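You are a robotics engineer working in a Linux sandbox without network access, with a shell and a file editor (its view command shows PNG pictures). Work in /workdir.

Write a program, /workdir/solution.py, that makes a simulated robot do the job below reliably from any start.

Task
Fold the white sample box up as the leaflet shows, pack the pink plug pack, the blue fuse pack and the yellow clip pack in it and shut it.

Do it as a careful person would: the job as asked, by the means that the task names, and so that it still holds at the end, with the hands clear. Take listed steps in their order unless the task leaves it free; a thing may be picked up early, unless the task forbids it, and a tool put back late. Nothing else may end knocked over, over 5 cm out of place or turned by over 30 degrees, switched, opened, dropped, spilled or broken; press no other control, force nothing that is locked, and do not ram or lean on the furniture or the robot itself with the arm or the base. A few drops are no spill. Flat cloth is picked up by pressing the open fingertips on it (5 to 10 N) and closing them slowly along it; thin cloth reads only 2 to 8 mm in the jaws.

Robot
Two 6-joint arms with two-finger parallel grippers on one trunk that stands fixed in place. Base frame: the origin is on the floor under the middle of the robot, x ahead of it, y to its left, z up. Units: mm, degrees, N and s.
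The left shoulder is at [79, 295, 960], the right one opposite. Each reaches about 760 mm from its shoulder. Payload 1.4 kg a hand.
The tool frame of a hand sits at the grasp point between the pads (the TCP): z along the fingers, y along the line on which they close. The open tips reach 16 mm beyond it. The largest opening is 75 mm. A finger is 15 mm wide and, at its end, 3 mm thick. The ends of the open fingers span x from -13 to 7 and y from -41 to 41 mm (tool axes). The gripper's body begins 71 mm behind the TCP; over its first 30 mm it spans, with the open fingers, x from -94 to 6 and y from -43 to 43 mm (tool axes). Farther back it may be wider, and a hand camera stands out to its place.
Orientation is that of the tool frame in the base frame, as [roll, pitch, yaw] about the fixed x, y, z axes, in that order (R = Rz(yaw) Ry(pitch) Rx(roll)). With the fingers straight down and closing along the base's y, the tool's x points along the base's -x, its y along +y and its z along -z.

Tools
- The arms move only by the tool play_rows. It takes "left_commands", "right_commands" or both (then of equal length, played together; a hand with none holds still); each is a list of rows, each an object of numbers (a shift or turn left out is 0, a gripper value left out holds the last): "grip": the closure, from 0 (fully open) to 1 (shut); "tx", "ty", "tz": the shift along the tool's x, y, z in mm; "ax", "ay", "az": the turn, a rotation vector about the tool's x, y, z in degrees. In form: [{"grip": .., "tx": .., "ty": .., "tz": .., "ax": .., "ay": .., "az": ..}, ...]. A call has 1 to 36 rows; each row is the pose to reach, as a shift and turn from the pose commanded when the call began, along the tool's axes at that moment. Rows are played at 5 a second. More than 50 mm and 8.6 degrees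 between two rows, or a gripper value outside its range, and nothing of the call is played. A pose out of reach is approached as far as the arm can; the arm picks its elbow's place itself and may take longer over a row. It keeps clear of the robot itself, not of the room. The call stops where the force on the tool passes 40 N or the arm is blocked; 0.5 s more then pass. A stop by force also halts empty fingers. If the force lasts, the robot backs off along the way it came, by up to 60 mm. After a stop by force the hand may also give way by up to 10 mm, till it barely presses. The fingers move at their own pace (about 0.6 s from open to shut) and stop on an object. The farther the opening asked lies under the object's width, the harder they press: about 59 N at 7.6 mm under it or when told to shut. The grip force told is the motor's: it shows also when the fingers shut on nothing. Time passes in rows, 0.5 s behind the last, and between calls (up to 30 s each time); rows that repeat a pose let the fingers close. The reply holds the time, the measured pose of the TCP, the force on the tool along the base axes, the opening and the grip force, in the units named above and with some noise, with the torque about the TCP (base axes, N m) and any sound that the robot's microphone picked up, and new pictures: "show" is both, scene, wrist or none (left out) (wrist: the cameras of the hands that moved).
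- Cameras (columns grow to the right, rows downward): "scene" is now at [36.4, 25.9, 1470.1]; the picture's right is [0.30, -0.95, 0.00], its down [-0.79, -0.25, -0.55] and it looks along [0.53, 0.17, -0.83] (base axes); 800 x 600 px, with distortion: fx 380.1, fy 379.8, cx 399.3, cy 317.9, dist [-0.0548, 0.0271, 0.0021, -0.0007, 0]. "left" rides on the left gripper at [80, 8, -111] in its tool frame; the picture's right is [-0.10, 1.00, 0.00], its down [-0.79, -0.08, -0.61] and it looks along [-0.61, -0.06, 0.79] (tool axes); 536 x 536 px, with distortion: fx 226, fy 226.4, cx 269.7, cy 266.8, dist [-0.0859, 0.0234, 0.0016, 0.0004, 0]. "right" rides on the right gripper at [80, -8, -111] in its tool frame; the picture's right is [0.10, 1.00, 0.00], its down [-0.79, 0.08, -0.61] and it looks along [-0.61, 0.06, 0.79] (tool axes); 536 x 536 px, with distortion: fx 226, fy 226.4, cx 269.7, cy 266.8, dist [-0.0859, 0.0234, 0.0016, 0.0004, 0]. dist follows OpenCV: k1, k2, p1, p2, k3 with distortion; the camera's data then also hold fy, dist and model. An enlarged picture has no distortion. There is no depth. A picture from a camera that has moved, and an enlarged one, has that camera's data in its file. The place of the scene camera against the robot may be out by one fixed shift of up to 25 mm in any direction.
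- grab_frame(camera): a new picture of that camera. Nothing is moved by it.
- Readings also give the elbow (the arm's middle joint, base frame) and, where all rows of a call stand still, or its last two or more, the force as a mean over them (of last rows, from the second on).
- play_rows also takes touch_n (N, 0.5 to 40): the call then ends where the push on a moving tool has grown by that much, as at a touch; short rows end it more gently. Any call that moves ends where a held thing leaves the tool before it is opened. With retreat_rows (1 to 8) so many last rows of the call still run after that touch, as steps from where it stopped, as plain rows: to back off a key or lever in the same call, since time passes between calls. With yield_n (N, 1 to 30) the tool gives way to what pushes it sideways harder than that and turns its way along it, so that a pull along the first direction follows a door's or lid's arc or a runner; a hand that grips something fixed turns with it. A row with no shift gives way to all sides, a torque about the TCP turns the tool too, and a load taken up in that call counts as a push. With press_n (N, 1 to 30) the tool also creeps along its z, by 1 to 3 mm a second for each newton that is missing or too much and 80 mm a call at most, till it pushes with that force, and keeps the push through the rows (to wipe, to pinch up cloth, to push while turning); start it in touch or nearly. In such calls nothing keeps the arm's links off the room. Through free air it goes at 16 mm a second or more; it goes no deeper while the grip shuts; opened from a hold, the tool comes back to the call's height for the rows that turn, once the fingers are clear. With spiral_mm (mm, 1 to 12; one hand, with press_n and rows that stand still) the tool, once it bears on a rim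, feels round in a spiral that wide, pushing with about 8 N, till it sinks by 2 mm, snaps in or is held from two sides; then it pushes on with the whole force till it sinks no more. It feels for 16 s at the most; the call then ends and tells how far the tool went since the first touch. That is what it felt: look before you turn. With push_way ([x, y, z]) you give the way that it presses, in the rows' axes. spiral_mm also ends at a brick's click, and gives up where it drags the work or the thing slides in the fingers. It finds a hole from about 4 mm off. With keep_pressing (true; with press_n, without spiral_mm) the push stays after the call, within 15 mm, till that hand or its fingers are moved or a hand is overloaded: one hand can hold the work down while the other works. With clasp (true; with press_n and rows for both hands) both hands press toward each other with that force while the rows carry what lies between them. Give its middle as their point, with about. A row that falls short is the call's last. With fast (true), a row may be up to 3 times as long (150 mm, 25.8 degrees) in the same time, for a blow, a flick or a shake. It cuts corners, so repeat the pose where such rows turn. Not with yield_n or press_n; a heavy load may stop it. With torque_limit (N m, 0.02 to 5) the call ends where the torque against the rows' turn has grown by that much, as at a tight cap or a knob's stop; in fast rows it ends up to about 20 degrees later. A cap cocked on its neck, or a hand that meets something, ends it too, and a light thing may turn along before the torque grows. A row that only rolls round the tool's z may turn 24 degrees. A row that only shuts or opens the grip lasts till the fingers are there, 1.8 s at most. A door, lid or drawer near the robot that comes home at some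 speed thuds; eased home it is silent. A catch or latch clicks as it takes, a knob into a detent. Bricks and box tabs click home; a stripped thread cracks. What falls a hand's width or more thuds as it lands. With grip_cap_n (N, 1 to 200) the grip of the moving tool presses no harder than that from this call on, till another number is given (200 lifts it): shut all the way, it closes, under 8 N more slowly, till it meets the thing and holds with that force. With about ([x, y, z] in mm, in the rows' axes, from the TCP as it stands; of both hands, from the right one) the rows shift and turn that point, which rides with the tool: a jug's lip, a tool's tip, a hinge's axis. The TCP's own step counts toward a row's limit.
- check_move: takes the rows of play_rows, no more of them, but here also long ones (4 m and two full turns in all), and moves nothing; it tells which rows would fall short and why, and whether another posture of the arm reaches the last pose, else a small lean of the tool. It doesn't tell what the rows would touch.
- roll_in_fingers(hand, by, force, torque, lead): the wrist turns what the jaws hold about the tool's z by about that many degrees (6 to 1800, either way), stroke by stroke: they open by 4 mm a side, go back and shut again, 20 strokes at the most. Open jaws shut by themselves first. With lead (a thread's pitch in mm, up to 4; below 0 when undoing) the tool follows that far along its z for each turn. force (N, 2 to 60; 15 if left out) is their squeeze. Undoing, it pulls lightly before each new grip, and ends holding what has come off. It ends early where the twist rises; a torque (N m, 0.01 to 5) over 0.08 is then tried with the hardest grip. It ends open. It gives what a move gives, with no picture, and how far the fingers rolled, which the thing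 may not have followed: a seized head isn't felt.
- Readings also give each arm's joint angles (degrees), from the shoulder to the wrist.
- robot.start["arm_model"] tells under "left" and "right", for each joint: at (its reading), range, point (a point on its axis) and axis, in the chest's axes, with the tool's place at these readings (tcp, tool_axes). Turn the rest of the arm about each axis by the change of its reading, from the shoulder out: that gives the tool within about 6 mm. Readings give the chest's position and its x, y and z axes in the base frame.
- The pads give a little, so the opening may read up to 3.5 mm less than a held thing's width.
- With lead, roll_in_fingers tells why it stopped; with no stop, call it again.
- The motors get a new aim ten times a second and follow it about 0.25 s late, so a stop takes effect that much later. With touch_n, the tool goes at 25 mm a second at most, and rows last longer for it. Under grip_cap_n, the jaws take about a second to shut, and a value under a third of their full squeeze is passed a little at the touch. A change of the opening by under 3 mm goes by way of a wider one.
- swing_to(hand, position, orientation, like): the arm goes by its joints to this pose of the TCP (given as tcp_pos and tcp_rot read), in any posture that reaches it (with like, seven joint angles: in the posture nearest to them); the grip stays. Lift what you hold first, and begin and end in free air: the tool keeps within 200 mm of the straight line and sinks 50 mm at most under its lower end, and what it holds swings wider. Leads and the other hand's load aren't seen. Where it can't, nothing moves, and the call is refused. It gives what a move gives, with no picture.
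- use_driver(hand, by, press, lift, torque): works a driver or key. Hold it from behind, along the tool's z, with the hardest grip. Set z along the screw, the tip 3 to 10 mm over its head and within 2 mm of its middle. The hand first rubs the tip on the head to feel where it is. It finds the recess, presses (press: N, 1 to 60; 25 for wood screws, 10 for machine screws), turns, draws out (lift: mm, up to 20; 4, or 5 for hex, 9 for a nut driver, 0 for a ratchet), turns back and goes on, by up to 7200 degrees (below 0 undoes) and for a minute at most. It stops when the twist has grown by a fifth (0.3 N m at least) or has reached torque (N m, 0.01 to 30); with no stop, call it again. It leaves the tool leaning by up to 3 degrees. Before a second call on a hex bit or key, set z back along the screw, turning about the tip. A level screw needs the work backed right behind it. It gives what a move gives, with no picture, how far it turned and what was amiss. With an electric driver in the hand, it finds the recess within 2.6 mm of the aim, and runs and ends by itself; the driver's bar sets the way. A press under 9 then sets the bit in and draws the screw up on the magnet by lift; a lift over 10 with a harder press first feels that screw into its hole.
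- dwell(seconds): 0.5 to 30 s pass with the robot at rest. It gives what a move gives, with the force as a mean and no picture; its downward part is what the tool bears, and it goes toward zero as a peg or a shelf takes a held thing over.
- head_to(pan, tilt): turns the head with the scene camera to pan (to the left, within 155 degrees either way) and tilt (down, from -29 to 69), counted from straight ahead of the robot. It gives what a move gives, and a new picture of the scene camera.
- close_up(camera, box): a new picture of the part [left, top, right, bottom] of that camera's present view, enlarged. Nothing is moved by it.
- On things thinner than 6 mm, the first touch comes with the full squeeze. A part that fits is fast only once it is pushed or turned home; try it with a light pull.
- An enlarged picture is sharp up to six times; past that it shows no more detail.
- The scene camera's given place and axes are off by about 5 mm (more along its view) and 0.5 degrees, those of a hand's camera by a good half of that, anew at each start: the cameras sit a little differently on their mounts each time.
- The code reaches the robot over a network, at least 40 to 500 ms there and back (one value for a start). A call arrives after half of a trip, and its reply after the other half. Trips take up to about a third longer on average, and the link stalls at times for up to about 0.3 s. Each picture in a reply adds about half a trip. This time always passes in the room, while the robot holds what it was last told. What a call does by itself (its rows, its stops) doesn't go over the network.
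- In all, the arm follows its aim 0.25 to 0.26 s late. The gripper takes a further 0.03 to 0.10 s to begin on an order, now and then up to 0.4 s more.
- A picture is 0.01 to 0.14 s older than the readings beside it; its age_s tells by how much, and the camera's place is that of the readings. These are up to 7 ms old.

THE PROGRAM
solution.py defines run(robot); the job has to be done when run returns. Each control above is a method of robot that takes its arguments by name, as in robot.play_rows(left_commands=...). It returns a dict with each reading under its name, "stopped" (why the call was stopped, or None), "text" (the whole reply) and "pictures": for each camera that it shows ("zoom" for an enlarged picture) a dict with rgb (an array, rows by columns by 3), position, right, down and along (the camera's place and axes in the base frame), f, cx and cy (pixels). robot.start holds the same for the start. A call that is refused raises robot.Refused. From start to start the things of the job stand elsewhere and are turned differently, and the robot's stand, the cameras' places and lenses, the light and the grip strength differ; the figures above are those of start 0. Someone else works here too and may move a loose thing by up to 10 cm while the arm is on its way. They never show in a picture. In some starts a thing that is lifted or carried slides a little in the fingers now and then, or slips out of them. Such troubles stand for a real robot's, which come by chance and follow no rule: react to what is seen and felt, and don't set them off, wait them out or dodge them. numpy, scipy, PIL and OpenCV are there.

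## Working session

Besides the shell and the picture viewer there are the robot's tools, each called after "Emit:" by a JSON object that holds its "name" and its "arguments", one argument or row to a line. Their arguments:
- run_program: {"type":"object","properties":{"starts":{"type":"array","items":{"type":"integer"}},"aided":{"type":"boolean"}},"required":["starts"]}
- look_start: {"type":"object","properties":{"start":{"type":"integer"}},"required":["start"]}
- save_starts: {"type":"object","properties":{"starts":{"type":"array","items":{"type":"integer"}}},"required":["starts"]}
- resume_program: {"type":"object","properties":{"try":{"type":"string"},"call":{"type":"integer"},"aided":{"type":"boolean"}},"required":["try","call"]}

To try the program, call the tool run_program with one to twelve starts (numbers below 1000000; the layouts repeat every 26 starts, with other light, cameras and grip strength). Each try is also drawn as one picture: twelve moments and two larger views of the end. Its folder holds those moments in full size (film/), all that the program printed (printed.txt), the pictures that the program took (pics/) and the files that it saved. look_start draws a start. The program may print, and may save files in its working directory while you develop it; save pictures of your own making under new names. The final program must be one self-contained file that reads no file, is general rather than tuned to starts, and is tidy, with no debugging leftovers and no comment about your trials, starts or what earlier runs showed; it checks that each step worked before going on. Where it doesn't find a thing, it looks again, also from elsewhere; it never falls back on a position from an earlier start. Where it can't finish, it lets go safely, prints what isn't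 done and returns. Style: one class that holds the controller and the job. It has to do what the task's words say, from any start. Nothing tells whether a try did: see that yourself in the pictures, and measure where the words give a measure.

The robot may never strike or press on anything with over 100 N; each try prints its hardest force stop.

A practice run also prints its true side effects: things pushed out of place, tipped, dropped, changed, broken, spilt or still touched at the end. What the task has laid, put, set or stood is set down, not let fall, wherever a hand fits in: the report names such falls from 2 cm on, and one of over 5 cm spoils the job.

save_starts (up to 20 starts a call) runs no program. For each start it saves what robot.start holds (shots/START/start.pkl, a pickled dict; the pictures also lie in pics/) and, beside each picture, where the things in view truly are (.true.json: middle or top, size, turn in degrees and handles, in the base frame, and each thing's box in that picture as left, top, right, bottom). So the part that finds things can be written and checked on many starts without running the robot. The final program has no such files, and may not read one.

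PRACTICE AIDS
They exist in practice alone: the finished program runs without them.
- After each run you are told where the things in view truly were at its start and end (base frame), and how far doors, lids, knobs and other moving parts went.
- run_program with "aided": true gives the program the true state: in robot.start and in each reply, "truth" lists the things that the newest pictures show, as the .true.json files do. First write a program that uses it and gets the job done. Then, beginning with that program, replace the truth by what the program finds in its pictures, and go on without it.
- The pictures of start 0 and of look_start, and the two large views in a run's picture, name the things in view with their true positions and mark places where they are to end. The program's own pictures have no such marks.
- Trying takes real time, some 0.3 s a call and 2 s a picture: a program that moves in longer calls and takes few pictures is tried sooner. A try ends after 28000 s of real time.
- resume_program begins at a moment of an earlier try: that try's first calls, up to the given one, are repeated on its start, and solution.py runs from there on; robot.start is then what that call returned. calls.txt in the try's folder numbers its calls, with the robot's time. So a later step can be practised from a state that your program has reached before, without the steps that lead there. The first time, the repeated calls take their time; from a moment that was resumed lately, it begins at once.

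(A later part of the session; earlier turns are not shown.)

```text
truly, at the end (base frame, mm): white sample box middle [458.0, 134.0, 751.0], turned -4.0 degrees; pink plug pack middle [431.0, 112.0, 762.0], turned -5.0 degrees; white sample box inside top [458.0, 135.0, 753.0], turned -4.0 degrees; blue fuse pack middle [434.0, 164.0, 762.0], turned -4.0 degrees; yellow clip pack middle [492.0, 144.0, 762.0], turned 85.0 degrees; orange pilot light middle [440.0, -490.0, 789.0], turned -90.0 degrees; red trial plug middle [455.0, -330.0, 794.0], turned -90.0 degrees; white sample box left back ear middle [415.0, 195.0, 773.0], turned to 89.3 degrees (shut 90.0, open 0.0); white sample box back wall middle [463.0, 196.0, 773.0], turned to 86.9 degrees (shut 90.0, open 0.0); blue trial plug middle [455.0, -265.0, 794.0], turned -90.0 degrees; white sample box left lid wing middle [394.0, 142.0, 780.0], turned to 96.7 degrees (shut 90.0, open 0.0); white sample box left side middle [387.0, 138.0, 773.0], turned to 88.9 degrees (shut 90.0, open 0.0); white sample box lid middle [459.0, 141.0, 796.0], turned to 91.8 degrees (shut 90.0, open 0.0); white sample box right back ear middle [510.0, 189.0, 773.0], turned to 89.3 degrees (shut 90.0, open 0.0); pin fit test work board middle [510.0, -490.0, 765.0], turned -90.0 degrees; white sample box right lid wing middle [526.0, 133.0, 780.0], turned to 90.0 degrees (shut 90.0, open 0.0)
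truly, parts that move: white sample box left front ear turns from 90 (shut) to 0 (open) degrees: -0 at the start, -0.3 to 142.7 on the way, 89.5 at the end; white sample box left side turns from 90 (shut) to 0 (open) degrees: -0 at the start, -0 to 134.2 on the way, 88.9 at the end; white sample box wall top turns from 90 (shut) to 0 (open) degrees: -0 at the start, -0 to 97.9 on the way, 86.3 at the end; white sample box front wall turns from 90 (shut) to 0 (open) degrees: -0 at the start, -0.1 to 90.7 on the way, 89.3 at the end; white sample box inner wall turns from 90 (shut) to 0 (open) degrees: 0 at the start, 0 to 101.5 on the way, 92.7 at the end; white sample box left back ear turns from 90 (shut) to 0 (open) degrees: 0 at the start, -0.2 to 157.8 on the way, 89.3 at the end; white sample box back wall turns from 90 (shut) to 0 (open) degrees: -0 at the start, -0.2 to 90.7 on the way, 86.9 at the end; white sample box left lid wing turns from 90 (shut) to 0 (open) degrees: 0 at the start, 0 to 163.8 on the way, 96.7 at the end
Broke an attempt off: the left hand was stopped
Broke an attempt off: the left hand was stopped
The box is folded, packed and shut.

start 242: the program ran to its end; ended at 1496 s after 505 calls; force stops 0; side effects: none; picture: runs/083_start242/film.png
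truly, at the start (base frame, mm): white sample box middle [410.0, 37.0, 751.0], turned -18.0 degrees; pink plug pack middle [364.0, -270.0, 759.0], turned -65.0 degrees; white sample box inside top [410.0, 39.0, 753.0], turned -18.0 degrees; blue fuse pack middle [294.0, -146.0, 759.0], turned 89.0 degrees; yellow clip pack middle [444.0, -239.0, 759.0], turned -104.0 degrees; white sample box left side middle [321.0, 66.0, 751.0], turned to -0.0 degrees (shut 90.0, open 0.0); white sample box left front ear middle [295.0, -16.0, 751.0], turned to -0.0 degrees (shut 90.0, open 0.0); white sample box left back ear middle [346.0, 144.0, 751.0], turned to 0.0 degrees (shut 90.0, open 0.0); white sample box front wall middle [385.0, -42.0, 751.0], turned to -0.0 degrees (shut 90.0, open 0.0); blue trial plug middle [355.0, -365.0, 794.0], turned -90.0 degrees; white sample box wall top middle [377.0, -66.0, 751.0], turned to -0.0 degrees (shut 90.0, open 0.0); white sample box inner wall middle [370.0, -89.0, 751.0], turned to 0.0 degrees (shut 90.0, open 0.0); white sample box back wall middle [435.0, 117.0, 751.0], turned to -0.0 degrees (shut 90.0, open 0.0); red trial plug middle [355.0, -430.0, 794.0], turned -90.0 degrees; white sample box left lid wing middle [381.0, 219.0, 751.0], turned to 0.0 degrees (shut 90.0, open 0.0); white sample box right side middle [499.0, 9.0, 751.0], turned to -0.0 degrees (shut 90.0, open 0.0)
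truly, at the end (base frame, mm): white sample box middle [393.0, 34.0, 751.0], turned -10.0 degrees; pink plug pack middle [416.0, 15.0, 762.0], turned -10.0 degrees; white sample box inside top [393.0, 36.0, 753.0], turned -10.0 degrees; blue fuse pack middle [423.0, 62.0, 762.0], turned 170.0 degrees; yellow clip pack middle [362.0, 60.0, 762.0], turned -101.0 degrees; red trial plug middle [355.0, -430.0, 794.0], turned -90.0 degrees; blue trial plug middle [355.0, -365.0, 794.0], turned -90.0 degrees; orange pilot light middle [340.0, -590.0, 789.0], turned -90.0 degrees; white twin adaptor middle [457.0, -400.0, 786.0], turned -90.0 degrees; pin fit test work board middle [410.0, -590.0, 765.0], turned -90.0 degrees; pin fit tester middle [458.0, -590.0, 780.0], turned -90.0 degrees; white sample box left back ear middle [356.0, 100.0, 773.0], turned to 89.3 degrees (shut 90.0, open 0.0); white sample box back wall middle [403.0, 96.0, 773.0], turned to 87.0 degrees (shut 90.0, open 0.0); white sample box right back ear middle [449.0, 84.0, 773.0], turned to 89.3 degrees (shut 90.0, open 0.0); white sample box left lid wing middle [329.0, 49.0, 780.0], turned to 95.7 degrees (shut 90.0, open 0.0); white sample box left side middle [322.0, 46.0, 773.0], turned to 88.9 degrees (shut 90.0, open 0.0)
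truly, parts that move: white sample box left side turns from 90 (shut) to 0 (open) degrees: -0 at the start, -0 to 131.4 on the way, 88.9 at the end; white sample box left front ear turns from 90 (shut) to 0 (open) degrees: -0 at the start, -0 to 138.3 on the way, 89.5 at the end; white sample box left back ear turns from 90 (shut) to 0 (open) degrees: 0 at the start, 0 to 157.2 on the way, 89.3 at the end; white sample box front wall turns from 90 (shut) to 0 (open) degrees: -0 at the start, -0 to 90.7 on the way, 89.3 at the end; white sample box wall top turns from 90 (shut) to 0 (open) degrees: -0 at the start, -0 to 93.1 on the way, 86 at the end; white sample box inner wall turns from 90 (shut) to 0 (open) degrees: 0 at the start, 0 to 107.8 on the way, 93 at the end; white sample box back wall turns from 90 (shut) to 0 (open) degrees: -0 at the start, -0.3 to 90.7 on the way, 87 at the end; white sample box left lid wing turns from 90 (shut) to 0 (open) degrees: 0 at the start, 0 to 162.5 on the way, 95.7 at the end
Broke an attempt off: the left hand was stopped
Broke an attempt off: the right hand was stopped
The box is folded, packed and shut.

start 244: the program ran to its end; ended at 1720 s after 683 calls; force stops 2, the hardest at 40 N; side effects: none; picture: runs/083_start244/film.png
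truly, at the start (base frame, mm): white sample box middle [374.0, 131.0, 751.0], turned -8.0 degrees; pink plug pack middle [344.0, -105.0, 759.0], turned 23.0 degrees; white sample box inside top [374.0, 133.0, 753.0], turned -8.0 degrees; blue fuse pack middle [415.0, -102.0, 759.0], turned -88.0 degrees; yellow clip pack middle [480.0, -74.0, 759.0], turned -93.0 degrees; blue trial plug middle [355.0, -215.0, 794.0], turned -90.0 degrees; white sample box left side middle [282.0, 143.0, 751.0], turned to -0.0 degrees (shut 90.0, open 0.0); white sample box left front ear middle [271.0, 59.0, 751.0], turned to -0.0 degrees (shut 90.0, open 0.0); white sample box left back ear middle [293.0, 225.0, 751.0], turned to 0.0 degrees (shut 90.0, open 0.0); white sample box front wall middle [363.0, 49.0, 751.0], turned to -0.0 degrees (shut 90.0, open 0.0); red trial plug middle [355.0, -280.0, 794.0], turned -90.0 degrees; white sample box back wall middle [385.0, 214.0, 751.0], turned to -0.0 degrees (shut 90.0, open 0.0); white sample box wall top middle [360.0, 24.0, 751.0], turned to -0.0 degrees (shut 90.0, open 0.0); white sample box inner wall middle [357.0, 0.0, 751.0], turned to 0.0 degrees (shut 90.0, open 0.0); white twin adaptor middle [457.0, -250.0, 786.0], turned -90.0 degrees; white sample box right side middle [467.0, 119.0, 751.0], turned to -0.0 degrees (shut 90.0, open 0.0)
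truly, at the end (base frame, mm): white sample box middle [358.0, 145.0, 751.0], turned -4.0 degrees; pink plug pack middle [330.0, 129.0, 762.0], turned -5.0 degrees; white sample box inside top [358.0, 147.0, 753.0], turned -4.0 degrees; blue fuse pack middle [336.0, 177.0, 762.0], turned 174.0 degrees; yellow clip pack middle [394.0, 158.0, 762.0], turned -94.0 degrees; orange pilot light middle [340.0, -440.0, 789.0], turned -90.0 degrees; red trial plug middle [355.0, -280.0, 794.0], turned -90.0 degrees; pin fit test work board middle [410.0, -440.0, 765.0], turned -90.0 degrees; white sample box left back ear middle [315.0, 207.0, 773.0], turned to 89.4 degrees (shut 90.0, open 0.0); white sample box back wall middle [362.0, 207.0, 773.0], turned to 87.0 degrees (shut 90.0, open 0.0); blue trial plug middle [355.0, -215.0, 794.0], turned -90.0 degrees; pin fit tester middle [458.0, -440.0, 780.0], turned -90.0 degrees; white sample box right back ear middle [409.0, 200.0, 773.0], turned to 89.4 degrees (shut 90.0, open 0.0); white sample box lid middle [358.0, 152.0, 795.0], turned to 92.2 degrees (shut 90.0, open 0.0); white sample box left lid wing middle [292.0, 154.0, 780.0], turned to 93.2 degrees (shut 90.0, open 0.0); white sample box left side middle [286.0, 150.0, 773.0], turned to 89.0 degrees (shut 90.0, open 0.0)
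truly, parts that move: white sample box left side turns from 90 (shut) to 0 (open) degrees: -0 at the start, -0 to 135.6 on the way, 89 at the end; white sample box left front ear turns from 90 (shut) to 0 (open) degrees: -0 at the start, -2.6 to 140 on the way, 89.5 at the end; white sample box left back ear turns from 90 (shut) to 0 (open) degrees: 0 at the start, -2.6 to 159.2 on the way, 89.4 at the end; white sample box front wall turns from 90 (shut) to 0 (open) degrees: -0 at the start, -0.8 to 90.7 on the way, 89.3 at the end; white sample box back wall turns from 90 (shut) to 0 (open) degrees: -0 at the start, -0.3 to 90.7 on the way, 87 at the end; white sample box wall top turns from 90 (shut) to 0 (open) degrees: -0 at the start, -0.9 to 96.5 on the way, 84.1 at the end; white sample box inner wall turns from 90 (shut) to 0 (open) degrees: 0 at the start, 0 to 105.9 on the way, 94.9 at the end; white sample box right side turns from 90 (shut) to 0 (open) degrees: -0 at the start, -0 to 134.1 on the way, 89 at the end
Broke an attempt off: the left hand was stopped
Broke an attempt off: the left hand was stopped
Broke an attempt off: the arms were stopped
Broke an attempt off: something was in the right hand's way
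Broke an attempt off: forced
The box is folded, packed and shut.

start 246: the program ran to its end; ended at 1626 s after 594 calls; force stops 0; side effects: none; picture: runs/083_start246/film.png
truly, at the start (base frame, mm): white sample box middle [499.0, 137.0, 751.0], turned 1.0 degrees; pink plug pack middle [416.0, -23.0, 759.0], turned -77.0 degrees; white sample box inside top [499.0, 139.0, 753.0], turned 1.0 degrees; blue fuse pack middle [489.0, -88.0, 759.0], turned 92.0 degrees; yellow clip pack middle [420.0, -135.0, 759.0], turned 91.0 degrees; blue trial plug middle [455.0, -215.0, 794.0], turned -90.0 degrees; red trial plug middle [455.0, -280.0, 794.0], turned -90.0 degrees; white twin adaptor middle [557.0, -250.0, 786.0], turned -90.0 degrees; white sample box left side middle [406.0, 136.0, 751.0], turned to -0.0 degrees (shut 90.0, open 0.0); white sample box left back ear middle [405.0, 218.0, 751.0], turned to 0.0 degrees (shut 90.0, open 0.0); white sample box left front ear middle [407.0, 51.0, 751.0], turned to -0.0 degrees (shut 90.0, open 0.0); white sample box inner wall middle [501.0, 5.0, 751.0], turned to 0.0 degrees (shut 90.0, open 0.0); white sample box left lid wing middle [414.0, 300.0, 751.0], turned to 0.0 degrees (shut 90.0, open 0.0); orange pilot light middle [440.0, -440.0, 789.0], turned -90.0 degrees; white sample box wall top middle [501.0, 29.0, 751.0], turned to -0.0 degrees (shut 90.0, open 0.0); white sample box back wall middle [498.0, 221.0, 751.0], turned to -0.0 degrees (shut 90.0, open 0.0)
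truly, at the end (base frame, mm): white sample box middle [465.0, 129.0, 751.0], turned 13.0 degrees; pink plug pack middle [436.0, 147.0, 762.0], turned -169.0 degrees; white sample box inside top [465.0, 131.0, 753.0], turned 13.0 degrees; blue fuse pack middle [443.0, 98.0, 762.0], turned 9.0 degrees; yellow clip pack middle [502.0, 123.0, 762.0], turned 101.0 degrees; orange pilot light middle [440.0, -440.0, 789.0], turned -90.0 degrees; white sample box left back ear middle [406.0, 176.0, 773.0], turned to 89.4 degrees (shut 90.0, open 0.0); white sample box back wall middle [452.0, 190.0, 773.0], turned to 87.1 degrees (shut 90.0, open 0.0); red trial plug middle [455.0, -280.0, 794.0], turned -90.0 degrees; white sample box right back ear middle [499.0, 197.0, 773.0], turned to 89.4 degrees (shut 90.0, open 0.0); white sample box lid middle [464.0, 136.0, 795.0], turned to 92.8 degrees (shut 90.0, open 0.0); white sample box left lid wing middle [401.0, 119.0, 779.0], turned to 95.7 degrees (shut 90.0, open 0.0); pin fit test work board middle [510.0, -440.0, 765.0], turned -90.0 degrees; blue trial plug middle [455.0, -215.0, 794.0], turned -90.0 degrees; white sample box left side middle [395.0, 114.0, 773.0], turned to 89.1 degrees (shut 90.0, open 0.0); white sample box right lid wing middle [528.0, 148.0, 779.0], turned to 95.2 degrees (shut 90.0, open 0.0)
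truly, parts that move: white sample box left side turns from 90 (shut) to 0 (open) degrees: -0 at the start, -0 to 134.8 on the way, 89.1 at the end; white sample box left back ear turns from 90 (shut) to 0 (open) degrees: 0 at the start, -1.2 to 161.1 on the way, 89.4 at the end; white sample box left front ear turns from 90 (shut) to 0 (open) degrees: -0 at the start, -1.2 to 145.9 on the way, 89.5 at the end; white sample box inner wall turns from 90 (shut) to 0 (open) degrees: 0 at the start, 0 to 110.4 on the way, 94.2 at the end; white sample box left lid wing turns from 90 (shut) to 0 (open) degrees: 0 at the start, 0 to 162.7 on the way, 95.7 at the end; white sample box wall top turns from 90 (shut) to 0 (open) degrees: -0 at the start, -0.1 to 98.5 on the way, 84.9 at the end; white sample box back wall turns from 90 (shut) to 0 (open) degrees: -0 at the start, -0.3 to 90.8 on the way, 87.1 at the end; white sample box lid flap turns from 90 (shut) to 0 (open) degrees: 0 at the start, 0 to 106 on the way, 86.6 at the end
Broke an attempt off: the left hand was stopped
Broke an attempt off: forced
The box is folded, packed and shut.

start 65: the program ran to its end; ended at 1404 s after 551 calls; force stops 2, the hardest at 40 N; side effects: none; picture: runs/083_start65/film.png
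truly, at the start (base frame, mm): white sample box middle [458.0, 44.0, 751.0], turned 6.0 degrees; pink plug pack middle [363.0, -134.0, 759.0], turned -10.0 degrees; white sample box inside top [457.0, 46.0, 753.0], turned 6.0 degrees; blue fuse pack middle [528.0, -159.0, 759.0], turned -61.0 degrees; yellow clip pack middle [371.0, -206.0, 759.0], turned -46.0 degrees; blue trial plug middle [405.0, -315.0, 794.0], turned -90.0 degrees; white sample box left side middle [365.0, 34.0, 751.0], turned to -0.0 degrees (shut 90.0, open 0.0); white sample box left back ear middle [356.0, 117.0, 751.0], turned to 0.0 degrees (shut 90.0, open 0.0); white sample box left front ear middle [374.0, -50.0, 751.0], turned to -0.0 degrees (shut 90.0, open 0.0); red trial plug middle [405.0, -380.0, 794.0], turned -90.0 degrees; white sample box inner wall middle [472.0, -88.0, 751.0], turned to 0.0 degrees (shut 90.0, open 0.0); white sample box wall top middle [469.0, -63.0, 751.0], turned to -0.0 degrees (shut 90.0, open 0.0); white sample box left lid wing middle [358.0, 199.0, 751.0], turned to 0.0 degrees (shut 90.0, open 0.0); white twin adaptor middle [507.0, -350.0, 786.0], turned -90.0 degrees; white sample box front wall middle [467.0, -38.0, 751.0], turned to -0.0 degrees (shut 90.0, open 0.0); white sample box back wall middle [449.0, 127.0, 751.0], turned to -0.0 degrees (shut 90.0, open 0.0)
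truly, at the end (base frame, mm): white sample box middle [438.0, 36.0, 751.0], turned 15.0 degrees; pink plug pack middle [419.0, 13.0, 762.0], turned 19.0 degrees; white sample box inside top [437.0, 38.0, 753.0], turned 15.0 degrees; blue fuse pack middle [407.0, 59.0, 762.0], turned 14.0 degrees; yellow clip pack middle [468.0, 65.0, 762.0], turned 104.0 degrees; red trial plug middle [405.0, -380.0, 794.0], turned -90.0 degrees; orange pilot light middle [390.0, -540.0, 789.0], turned -90.0 degrees; blue trial plug middle [405.0, -315.0, 794.0], turned -90.0 degrees; pin fit test work board middle [460.0, -540.0, 765.0], turned -90.0 degrees; white twin adaptor middle [507.0, -350.0, 786.0], turned -90.0 degrees; pin fit tester middle [508.0, -540.0, 780.0], turned -90.0 degrees; white sample box back wall middle [422.0, 97.0, 773.0], turned to 87.0 degrees (shut 90.0, open 0.0); white sample box left back ear middle [377.0, 80.0, 773.0], turned to 89.3 degrees (shut 90.0, open 0.0); white sample box right back ear middle [469.0, 105.0, 773.0], turned to 89.3 degrees (shut 90.0, open 0.0); white sample box lid middle [436.0, 43.0, 796.0], turned to 91.8 degrees (shut 90.0, open 0.0); white sample box left lid wing middle [373.0, 23.0, 780.0], turned to 94.8 degrees (shut 90.0, open 0.0)
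truly, parts that move: white sample box left side turns from 90 (shut) to 0 (open) degrees: -0 at the start, -0 to 134.3 on the way, 89 at the end; white sample box left back ear turns from 90 (shut) to 0 (open) degrees: 0 at the start, -0.4 to 159.3 on the way, 89.3 at the end; white sample box left front ear turns from 90 (shut) to 0 (open) degrees: -0 at the start, -0.4 to 148.7 on the way, 89.5 at the end; white sample box inner wall turns from 90 (shut) to 0 (open) degrees: 0 at the start, 0 to 101.1 on the way, 91.2 at the end; white sample box wall top turns from 90 (shut) to 0 (open) degrees: -0 at the start, -0.6 to 98.4 on the way, 87.9 at the end; white sample box left lid wing turns from 90 (shut) to 0 (open) degrees: 0 at the start, 0 to 161.6 on the way, 94.8 at the end; white sample box front wall turns from 90 (shut) to 0 (open) degrees: -0 at the start, -0 to 90.7 on the way, 89.3 at the end; white sample box back wall turns from 90 (shut) to 0 (open) degrees: -0 at the start, -0.4 to 90.8 on the way, 87 at the end
Broke an attempt off: the left hand was stopped
Broke an attempt off: the left hand was stopped
Broke an attempt off: the right hand was stopped
Broke an attempt off: the pink plug pack was missed
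The box is folded, packed and shut.

start 66: the program ran to its end; ended at 1517 s after 592 calls; force stops 0; side effects: none; picture: runs/083_start66/film.png
truly, at the start (base frame, mm): white sample box middle [508.0, 173.0, 751.0], turned 5.0 degrees; pink plug pack middle [465.0, -50.0, 759.0], turned -113.0 degrees; white sample box inside top [508.0, 175.0, 753.0], turned 5.0 degrees; blue fuse pack middle [454.0, -130.0, 759.0], turned 47.0 degrees; yellow clip pack middle [544.0, -131.0, 759.0], turned -102.0 degrees; blue trial plug middle [455.0, -215.0, 794.0], turned -90.0 degrees; red trial plug middle [455.0, -280.0, 794.0], turned -90.0 degrees; white sample box left side middle [415.0, 165.0, 751.0], turned to -0.0 degrees (shut 90.0, open 0.0); white sample box left front ear middle [423.0, 80.0, 751.0], turned to -0.0 degrees (shut 90.0, open 0.0); white sample box left back ear middle [408.0, 247.0, 751.0], turned to 0.0 degrees (shut 90.0, open 0.0); white sample box inner wall middle [520.0, 41.0, 751.0], turned to 0.0 degrees (shut 90.0, open 0.0); white twin adaptor middle [557.0, -250.0, 786.0], turned -90.0 degrees; white sample box wall top middle [518.0, 65.0, 751.0], turned to -0.0 degrees (shut 90.0, open 0.0); white sample box left lid wing middle [411.0, 329.0, 751.0], turned to 0.0 degrees (shut 90.0, open 0.0); white sample box front wall middle [515.0, 90.0, 751.0], turned to -0.0 degrees (shut 90.0, open 0.0); white sample box back wall middle [501.0, 256.0, 751.0], turned to -0.0 degrees (shut 90.0, open 0.0)
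truly, at the end (base frame, mm): white sample box middle [443.0, 139.0, 751.0], turned 20.0 degrees; pink plug pack middle [455.0, 171.0, 762.0], turned 19.0 degrees; white sample box inside top [442.0, 140.0, 753.0], turned 20.0 degrees; blue fuse pack middle [475.0, 126.0, 762.0], turned 19.0 degrees; yellow clip pack middle [413.0, 118.0, 762.0], turned -71.0 degrees; orange pilot light middle [440.0, -440.0, 789.0], turned -90.0 degrees; white sample box back wall middle [422.0, 198.0, 773.0], turned to 87.0 degrees (shut 90.0, open 0.0); white sample box left back ear middle [378.0, 178.0, 773.0], turned to 89.4 degrees (shut 90.0, open 0.0); white sample box right back ear middle [468.0, 210.0, 773.0], turned to 89.4 degrees (shut 90.0, open 0.0); red trial plug middle [455.0, -280.0, 794.0], turned -90.0 degrees; white sample box lid middle [440.0, 146.0, 795.0], turned to 92.3 degrees (shut 90.0, open 0.0); white sample box left lid wing middle [379.0, 121.0, 779.0], turned to 92.7 degrees (shut 90.0, open 0.0); blue trial plug middle [455.0, -215.0, 794.0], turned -90.0 degrees; pin fit test work board middle [510.0, -440.0, 765.0], turned -90.0 degrees; white sample box right lid wing middle [503.0, 165.0, 779.0], turned to 93.8 degrees (shut 90.0, open 0.0); white sample box left side middle [375.0, 115.0, 773.0], turned to 89.0 degrees (shut 90.0, open 0.0)
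truly, parts that move: white sample box left side turns from 90 (shut) to 0 (open) degrees: -0 at the start, -0 to 135.1 on the way, 89 at the end; white sample box left front ear turns from 90 (shut) to 0 (open) degrees: -0 at the start, -1.6 to 145.9 on the way, 89.5 at the end; white sample box left back ear turns from 90 (shut) to 0 (open) degrees: 0 at the start, -1.6 to 159.5 on the way, 89.4 at the end; white sample box inner wall turns from 90 (shut) to 0 (open) degrees: 0 at the start, 0 to 109.8 on the way, 95.8 at the end; white sample box wall top turns from 90 (shut) to 0 (open) degrees: -0 at the start, -0 to 98.1 on the way, 83.2 at the end; white sample box left lid wing turns from 90 (shut) to 0 (open) degrees: 0 at the start, 0 to 157.9 on the way, 92.7 at the end; white sample box front wall turns from 90 (shut) to 0 (open) degrees: -0 at the start, -0 to 91.1 on the way, 89.3 at the end; white sample box back wall turns from 90 (shut) to 0 (open) degrees: -0 at the start, -0.6 to 90.7 on the way, 87 at the end
Broke an attempt off: the left hand was stopped
The box is folded, packed and shut.

start 68: the program ran to its end; ended at 1484 s after 548 calls; force stops 0; side effects: none; picture: runs/083_start68/film.png
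truly, at the start (base frame, mm): white sample box middle [442.0, 137.0, 751.0], turned -21.0 degrees; pink plug pack middle [370.0, -126.0, 759.0], turned 92.0 degrees; white sample box inside top [443.0, 139.0, 753.0], turned -21.0 degrees; blue fuse pack middle [381.0, -48.0, 759.0], turned -85.0 degrees; yellow clip pack middle [489.0, -126.0, 759.0], turned -101.0 degrees; white sample box left front ear middle [325.0, 92.0, 751.0], turned to -0.0 degrees (shut 90.0, open 0.0); white sample box left side middle [355.0, 171.0, 751.0], turned to -0.0 degrees (shut 90.0, open 0.0); blue trial plug middle [405.0, -215.0, 794.0], turned -90.0 degrees; white sample box front wall middle [412.0, 60.0, 751.0], turned to -0.0 degrees (shut 90.0, open 0.0); white sample box wall top middle [403.0, 37.0, 751.0], turned to -0.0 degrees (shut 90.0, open 0.0); white sample box left back ear middle [386.0, 248.0, 751.0], turned to 0.0 degrees (shut 90.0, open 0.0); white sample box inner wall middle [394.0, 14.0, 751.0], turned to 0.0 degrees (shut 90.0, open 0.0); red trial plug middle [405.0, -280.0, 794.0], turned -90.0 degrees; white sample box back wall middle [472.0, 215.0, 751.0], turned to -0.0 degrees (shut 90.0, open 0.0); white sample box right front ear middle [498.0, 24.0, 751.0], turned to -0.0 degrees (shut 90.0, open 0.0); white sample box left lid wing middle [425.0, 320.0, 751.0], turned to 0.0 degrees (shut 90.0, open 0.0)
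truly, at the end (base frame, mm): white sample box middle [461.0, 114.0, 751.0], turned 3.0 degrees; pink plug pack middle [437.0, 91.0, 762.0], turned -179.0 degrees; white sample box inside top [461.0, 116.0, 753.0], turned 3.0 degrees; blue fuse pack middle [433.0, 137.0, 762.0], turned -178.0 degrees; yellow clip pack middle [494.0, 127.0, 762.0], turned -87.0 degrees; orange pilot light middle [390.0, -440.0, 789.0], turned -90.0 degrees; red trial plug middle [405.0, -280.0, 794.0], turned -90.0 degrees; pin fit test work board middle [460.0, -440.0, 765.0], turned -90.0 degrees; white sample box left back ear middle [411.0, 170.0, 773.0], turned to 89.4 degrees (shut 90.0, open 0.0); blue trial plug middle [405.0, -215.0, 794.0], turned -90.0 degrees; white sample box back wall middle [458.0, 177.0, 773.0], turned to 86.9 degrees (shut 90.0, open 0.0); pin fit tester middle [508.0, -440.0, 780.0], turned -90.0 degrees; white sample box left lid wing middle [396.0, 115.0, 780.0], turned to 96.4 degrees (shut 90.0, open 0.0); white sample box right back ear middle [506.0, 176.0, 773.0], turned to 89.4 degrees (shut 90.0, open 0.0); white sample box lid middle [461.0, 122.0, 796.0], turned to 91.6 degrees (shut 90.0, open 0.0); white sample box left side middle [390.0, 110.0, 773.0], turned to 88.9 degrees (shut 90.0, open 0.0)
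truly, parts that move: white sample box left front ear turns from 90 (shut) to 0 (open) degrees: -0 at the start, -0.1 to 140.9 on the way, 89.5 at the end; white sample box left side turns from 90 (shut) to 0 (open) degrees: -0 at the start, -0 to 133 on the way, 88.9 at the end; white sample box front wall turns from 90 (shut) to 0 (open) degrees: -0 at the start, -0 to 90.7 on the way, 89.4 at the end; white sample box wall top turns from 90 (shut) to 0 (open) degrees: -0 at the start, -0 to 97 on the way, 82 at the end; white sample box left back ear turns from 90 (shut) to 0 (open) degrees: 0 at the start, -0.1 to 160 on the way, 89.4 at the end; white sample box inner wall turns from 90 (shut) to 0 (open) degrees: 0 at the start, 0 to 110 on the way, 97 at the end; white sample box back wall turns from 90 (shut) to 0 (open) degrees: -0 at the start, -0.3 to 90.7 on the way, 86.9 at the end; white sample box right front ear turns from 90 (shut) to 0 (open) degrees: -0 at the start, -2.1 to 145.9 on the way, 89.5 at the end
Broke an attempt off: the left hand was stopped
Broke an attempt off: the left hand was stopped
Broke an attempt off: the blue fuse pack was missed
The box is folded, packed and shut.
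```

```bash
cd /workdir; grep 'LOOK\|ASTRAY\|pinch\|slide' runs/083_start234/log.txt | cut -c1-120 | sed -n '45,100p'; echo; awk '/pinch rim/{p=1} p' runs/083_start232/log.txt | grep '^#' | cut -c1-100 | head -64
```

```text
# 333 LOOK t1028/1353/186 0.81 0.59 c0.63 [ -41.6 -105.4   -1.2] NW=32 
#   pinch near wing 30 ('left', array([-67., 158.]), (1, 0)) inset 39
# 337   ASTRAY Astray the left hand was stopped
# 342 LOOK t1054/1395/193 0.74 0.59 c0.38 [ -18.6 -104.9  -14.6] NW=86 
#   pinch near wing 14 ('left', array([-67., 171.]), (-1, -15)) inset 41
# 352 LOOK t1092/1451/200 0.8 0.6 c0.36 [ -18.9 -104.8  -14.9] NW=97 
#   pinch far wing 30 ('left', array([ 67., 171.]), (-1, 15)) inset 35
# 363 LOOK t1126/1488/206 0.77 0.5 c0.56 [ -18. -105.  -15.] FW=12 
#   pinch far wing 30 ('left', array([ 67., 171.]), (-1, 15)) inset 35
# 373 LOOK t1157/1532/214 0.79 0.52 c0.51 [ -28.8 -110.4   -9.6] FW=32 
#   pinch far wing 30 ('left', array([ 67., 158.]), (-1, 0)) inset 39
# 385 LOOK t1198/1602/223 0.79 0.6 c0.32 [ -29.8 -111.    -8.8] FW=86 
#   pinch far wing 30 ('left', array([ 67., 158.]), (-1, 0)) inset 41
# 398 LOOK t1240/1650/231 0.79 0.59 c0.31 [ -29.8 -111.    -8.7] FW=92 
#   pinch flap 30 ('left', array([-20. , 217.6]), (-1, 0)) inset 36
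# 410 LOOK t1272/1694/238 0.67 0.49 c0.59 [ -30.1 -113.    -8.6] flap=28 
#   pinch flap 30 ('left', array([-20. , 217.6]), (-1, 0)) inset 39
# 420 LOOK t1302/1725/243 0.74 0.5 c0.57 [ -30.  -112.4   -8.6] flap=55 
#   slide [  0. -15.  12.]
# 424 LOOK t1325/1750/249 0.75  [ -30.  -112.4   -8.6]  
# 431 LOOK t1349/1768/250 0.77  [ -33.1 -126.4    3.5]  
# 453 LOOK t1390/1814/257 0.77  [ -33.1 -126.4    3.5]  
# 474 LOOK t1427/1850/261 0.76  [ -32.4 -128.8    4. ]  
# 495 LOOK t1470/1892/264 0.76  [ -32.4 -128.8    4. ]  
# 511 LOOK t1506/1922/267 0.73  [ -32.4 -128.8    4. ]  
# 523   ASTRAY Astray the pink plug pack was missed
# 527 LOOK t1538/1966/278 0.64 0.63  [ -26.3 -126.6    2.9]  
# 568   ASTRAY Astray the blue fuse pack was missed
# 583   ASTRAY Astray the left hand did not get to its place

#   pinch rim 30 ('left', array([   0. , -104.6]), (1, 15)) inset 24
# 236   glance 0.77 [ 0.7 -2.7  0. ]
# 238   ASTRAY Astray the left hand was stopped
# 242   glance 0.69 [-0.1  1.2  0.9]
# 242 LOOK t738/996/132 0.85 0.69 c0.54 [-85.3   3.5   0.8] rim=6 
#   slide [ 12. -45.  12.]
# 246   glance 0.78 [-0.7  0.7 -0.1]
# 252 LOOK t767/1030/137 0.82  [-74.9 -39.3  13. ]  
#   slide [ 12. -30.  -6.]
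# 254   glance 0.77 [-1.4  0.  -0.2]
# 260 LOOK t788/1057/143 0.82  [-57.1 -63.2   7.1]  
#   way front ('right', 'front', 1) 24
# 266   glance 0.76 [ 0.3 -0.6  0.1]
#   follow right [101   0 -45   0   0   2]
# 270     r [   8.6 -164.1   18.9] F [-3. -1.  3.] w0  
# 271     r [  10.  -161.1   18.5] F [-0. -1.  3.] w0  
# 272     r [  10.2 -161.2   18. ] F [-0. -0.  4.] w0  
# 273     r [   8.7 -161.5   15.4] F [-1. -0.  1.] w0  
# 274     r [   7.9 -161.5   11.7] F [-3. -1.  7.] w0  
#   off [-3.   1.5  9.6]
#   follow right [ 64.  68. -35.   0.   0.   0.]
# 275     r [   4.5 -160.4    9.2] F [0. 0. 0.] w0  
# 276     r [   6.2 -161.2   10.9] F [ 0.  1. -1.] w0  
# 277     r [   6.4 -151.3   11.3] F [-6. -4.  3.] w0  
# 278     r [   6.6 -151.    11.9] F [-0. -3.  1.] w0  
# 279     r [   6.5 -150.4   11.2] F [-2. -7.  2.] w0  
# 280     r [   7.7 -136.5   34.2] F [ -6. -11.   5.] w0  
# 281     r [  5.6 -87.6  61.3] F [-1. -1.  1.] w0  
# 282     r [  8.6 -91.8  60.9] F [-1.  0.  0.] w0  
# 283     r [  7.  -97.1  55.1] F [-1. -0.  0.] w0  
# 284     r [   7.6 -101.7   52.8] F [1. 0. 1.] w0  
# 285     r [   7.9 -103.8   55.6] F [-0. -1. -0.] w0  
# 286     r [  6.8 -89.7  67.6] F [-0. -0. -0.] w0  
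# 287     r [  1.9 -75.8  72. ] F [-2. -2.  0.] w0  
# 288     r [  0.2 -57.5  66.3] F [-2. -1.  0.] w0  
# 289     r [  3.5 -57.3  69.9] F [-2. -1. -0.] w0  
# 290     r [  4.9 -57.9  72.8] F [-2. -1. -0.] w0  
# 291     r [  5.6 -83.5  72.4] F [ 0.  1. -0.] w0  
# 292     r [   5.2 -126.3   67.2] F [ 1.  1. -0.] w0  
#   off [-0.9 -1.2 -3.1]
# 297   glance 0.61 [-0.8  3.3  0.4]
# 297   glance 0.61 [-0.8  3.3  0.4]
# 297   glance 0.61 [-0.8  3.3  0.4]
# 297 LOOK t846/1197/173 0.81 0.61 c0.31 [-57.5 -62.7   7.3] front=1 rim=15 
#   way front ('right', 'front', 1) 28
# 299   glance 0.65 [ 0.6 -0.7  0.2]
#   follow right [101   0 -45   0   0   2]
# 303     r [   5.3 -166.4   12.4] F [-1. -0.  1.] w0  
# 304     r [   7.7 -163.3    7. ] F [-2. -0.  4.] w0  
#   off [-1.5  1.5  4.6]
#   follow right [ 64.   66.6 -35.    0.    0.    0. ]
# 305     r [   5.7 -162.8    8.4] F [-1. -0. -0.] w0  
# 306     r [   6.2 -163.1   10.3] F [ 0.  0. -0.] w0  
# 307     r [   8.3 -140.5   17.6] F [ 0. -0. -0.] w0  
# 308     r [   7.3 -143.4   13.7] F [2. 1. 0.] w0  
# 309     r [   6.7 -124.    32.9] F [ 0. -2. -1.] w0  
# 310     r [   5.9 -117.3   45.8] F [ 3. -1. -2.] w0  
# 311     r [   6.5 -114.    55.1] F [-1. -2. -2.] w0  
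# 312     r [  8.  -89.1  70.7] F [-3. -1.  0.] w0  
# 313     r [  0.9 -73.   75.7] F [-1. -1. -0.] w0  
# 314     r [  0.7 -58.6  68.3] F [-2. -1.  0.] w0  
# 315     r [  3.5 -57.8  70.5] F [-1. -1.  0.] w0  
# 316     r [  8.2 -86.1  72.6] F [ 3.  3. -1.] w0  
# 317     r [   5.4 -128.8   67.1] F [ 0. -0.  0.] w0  
```

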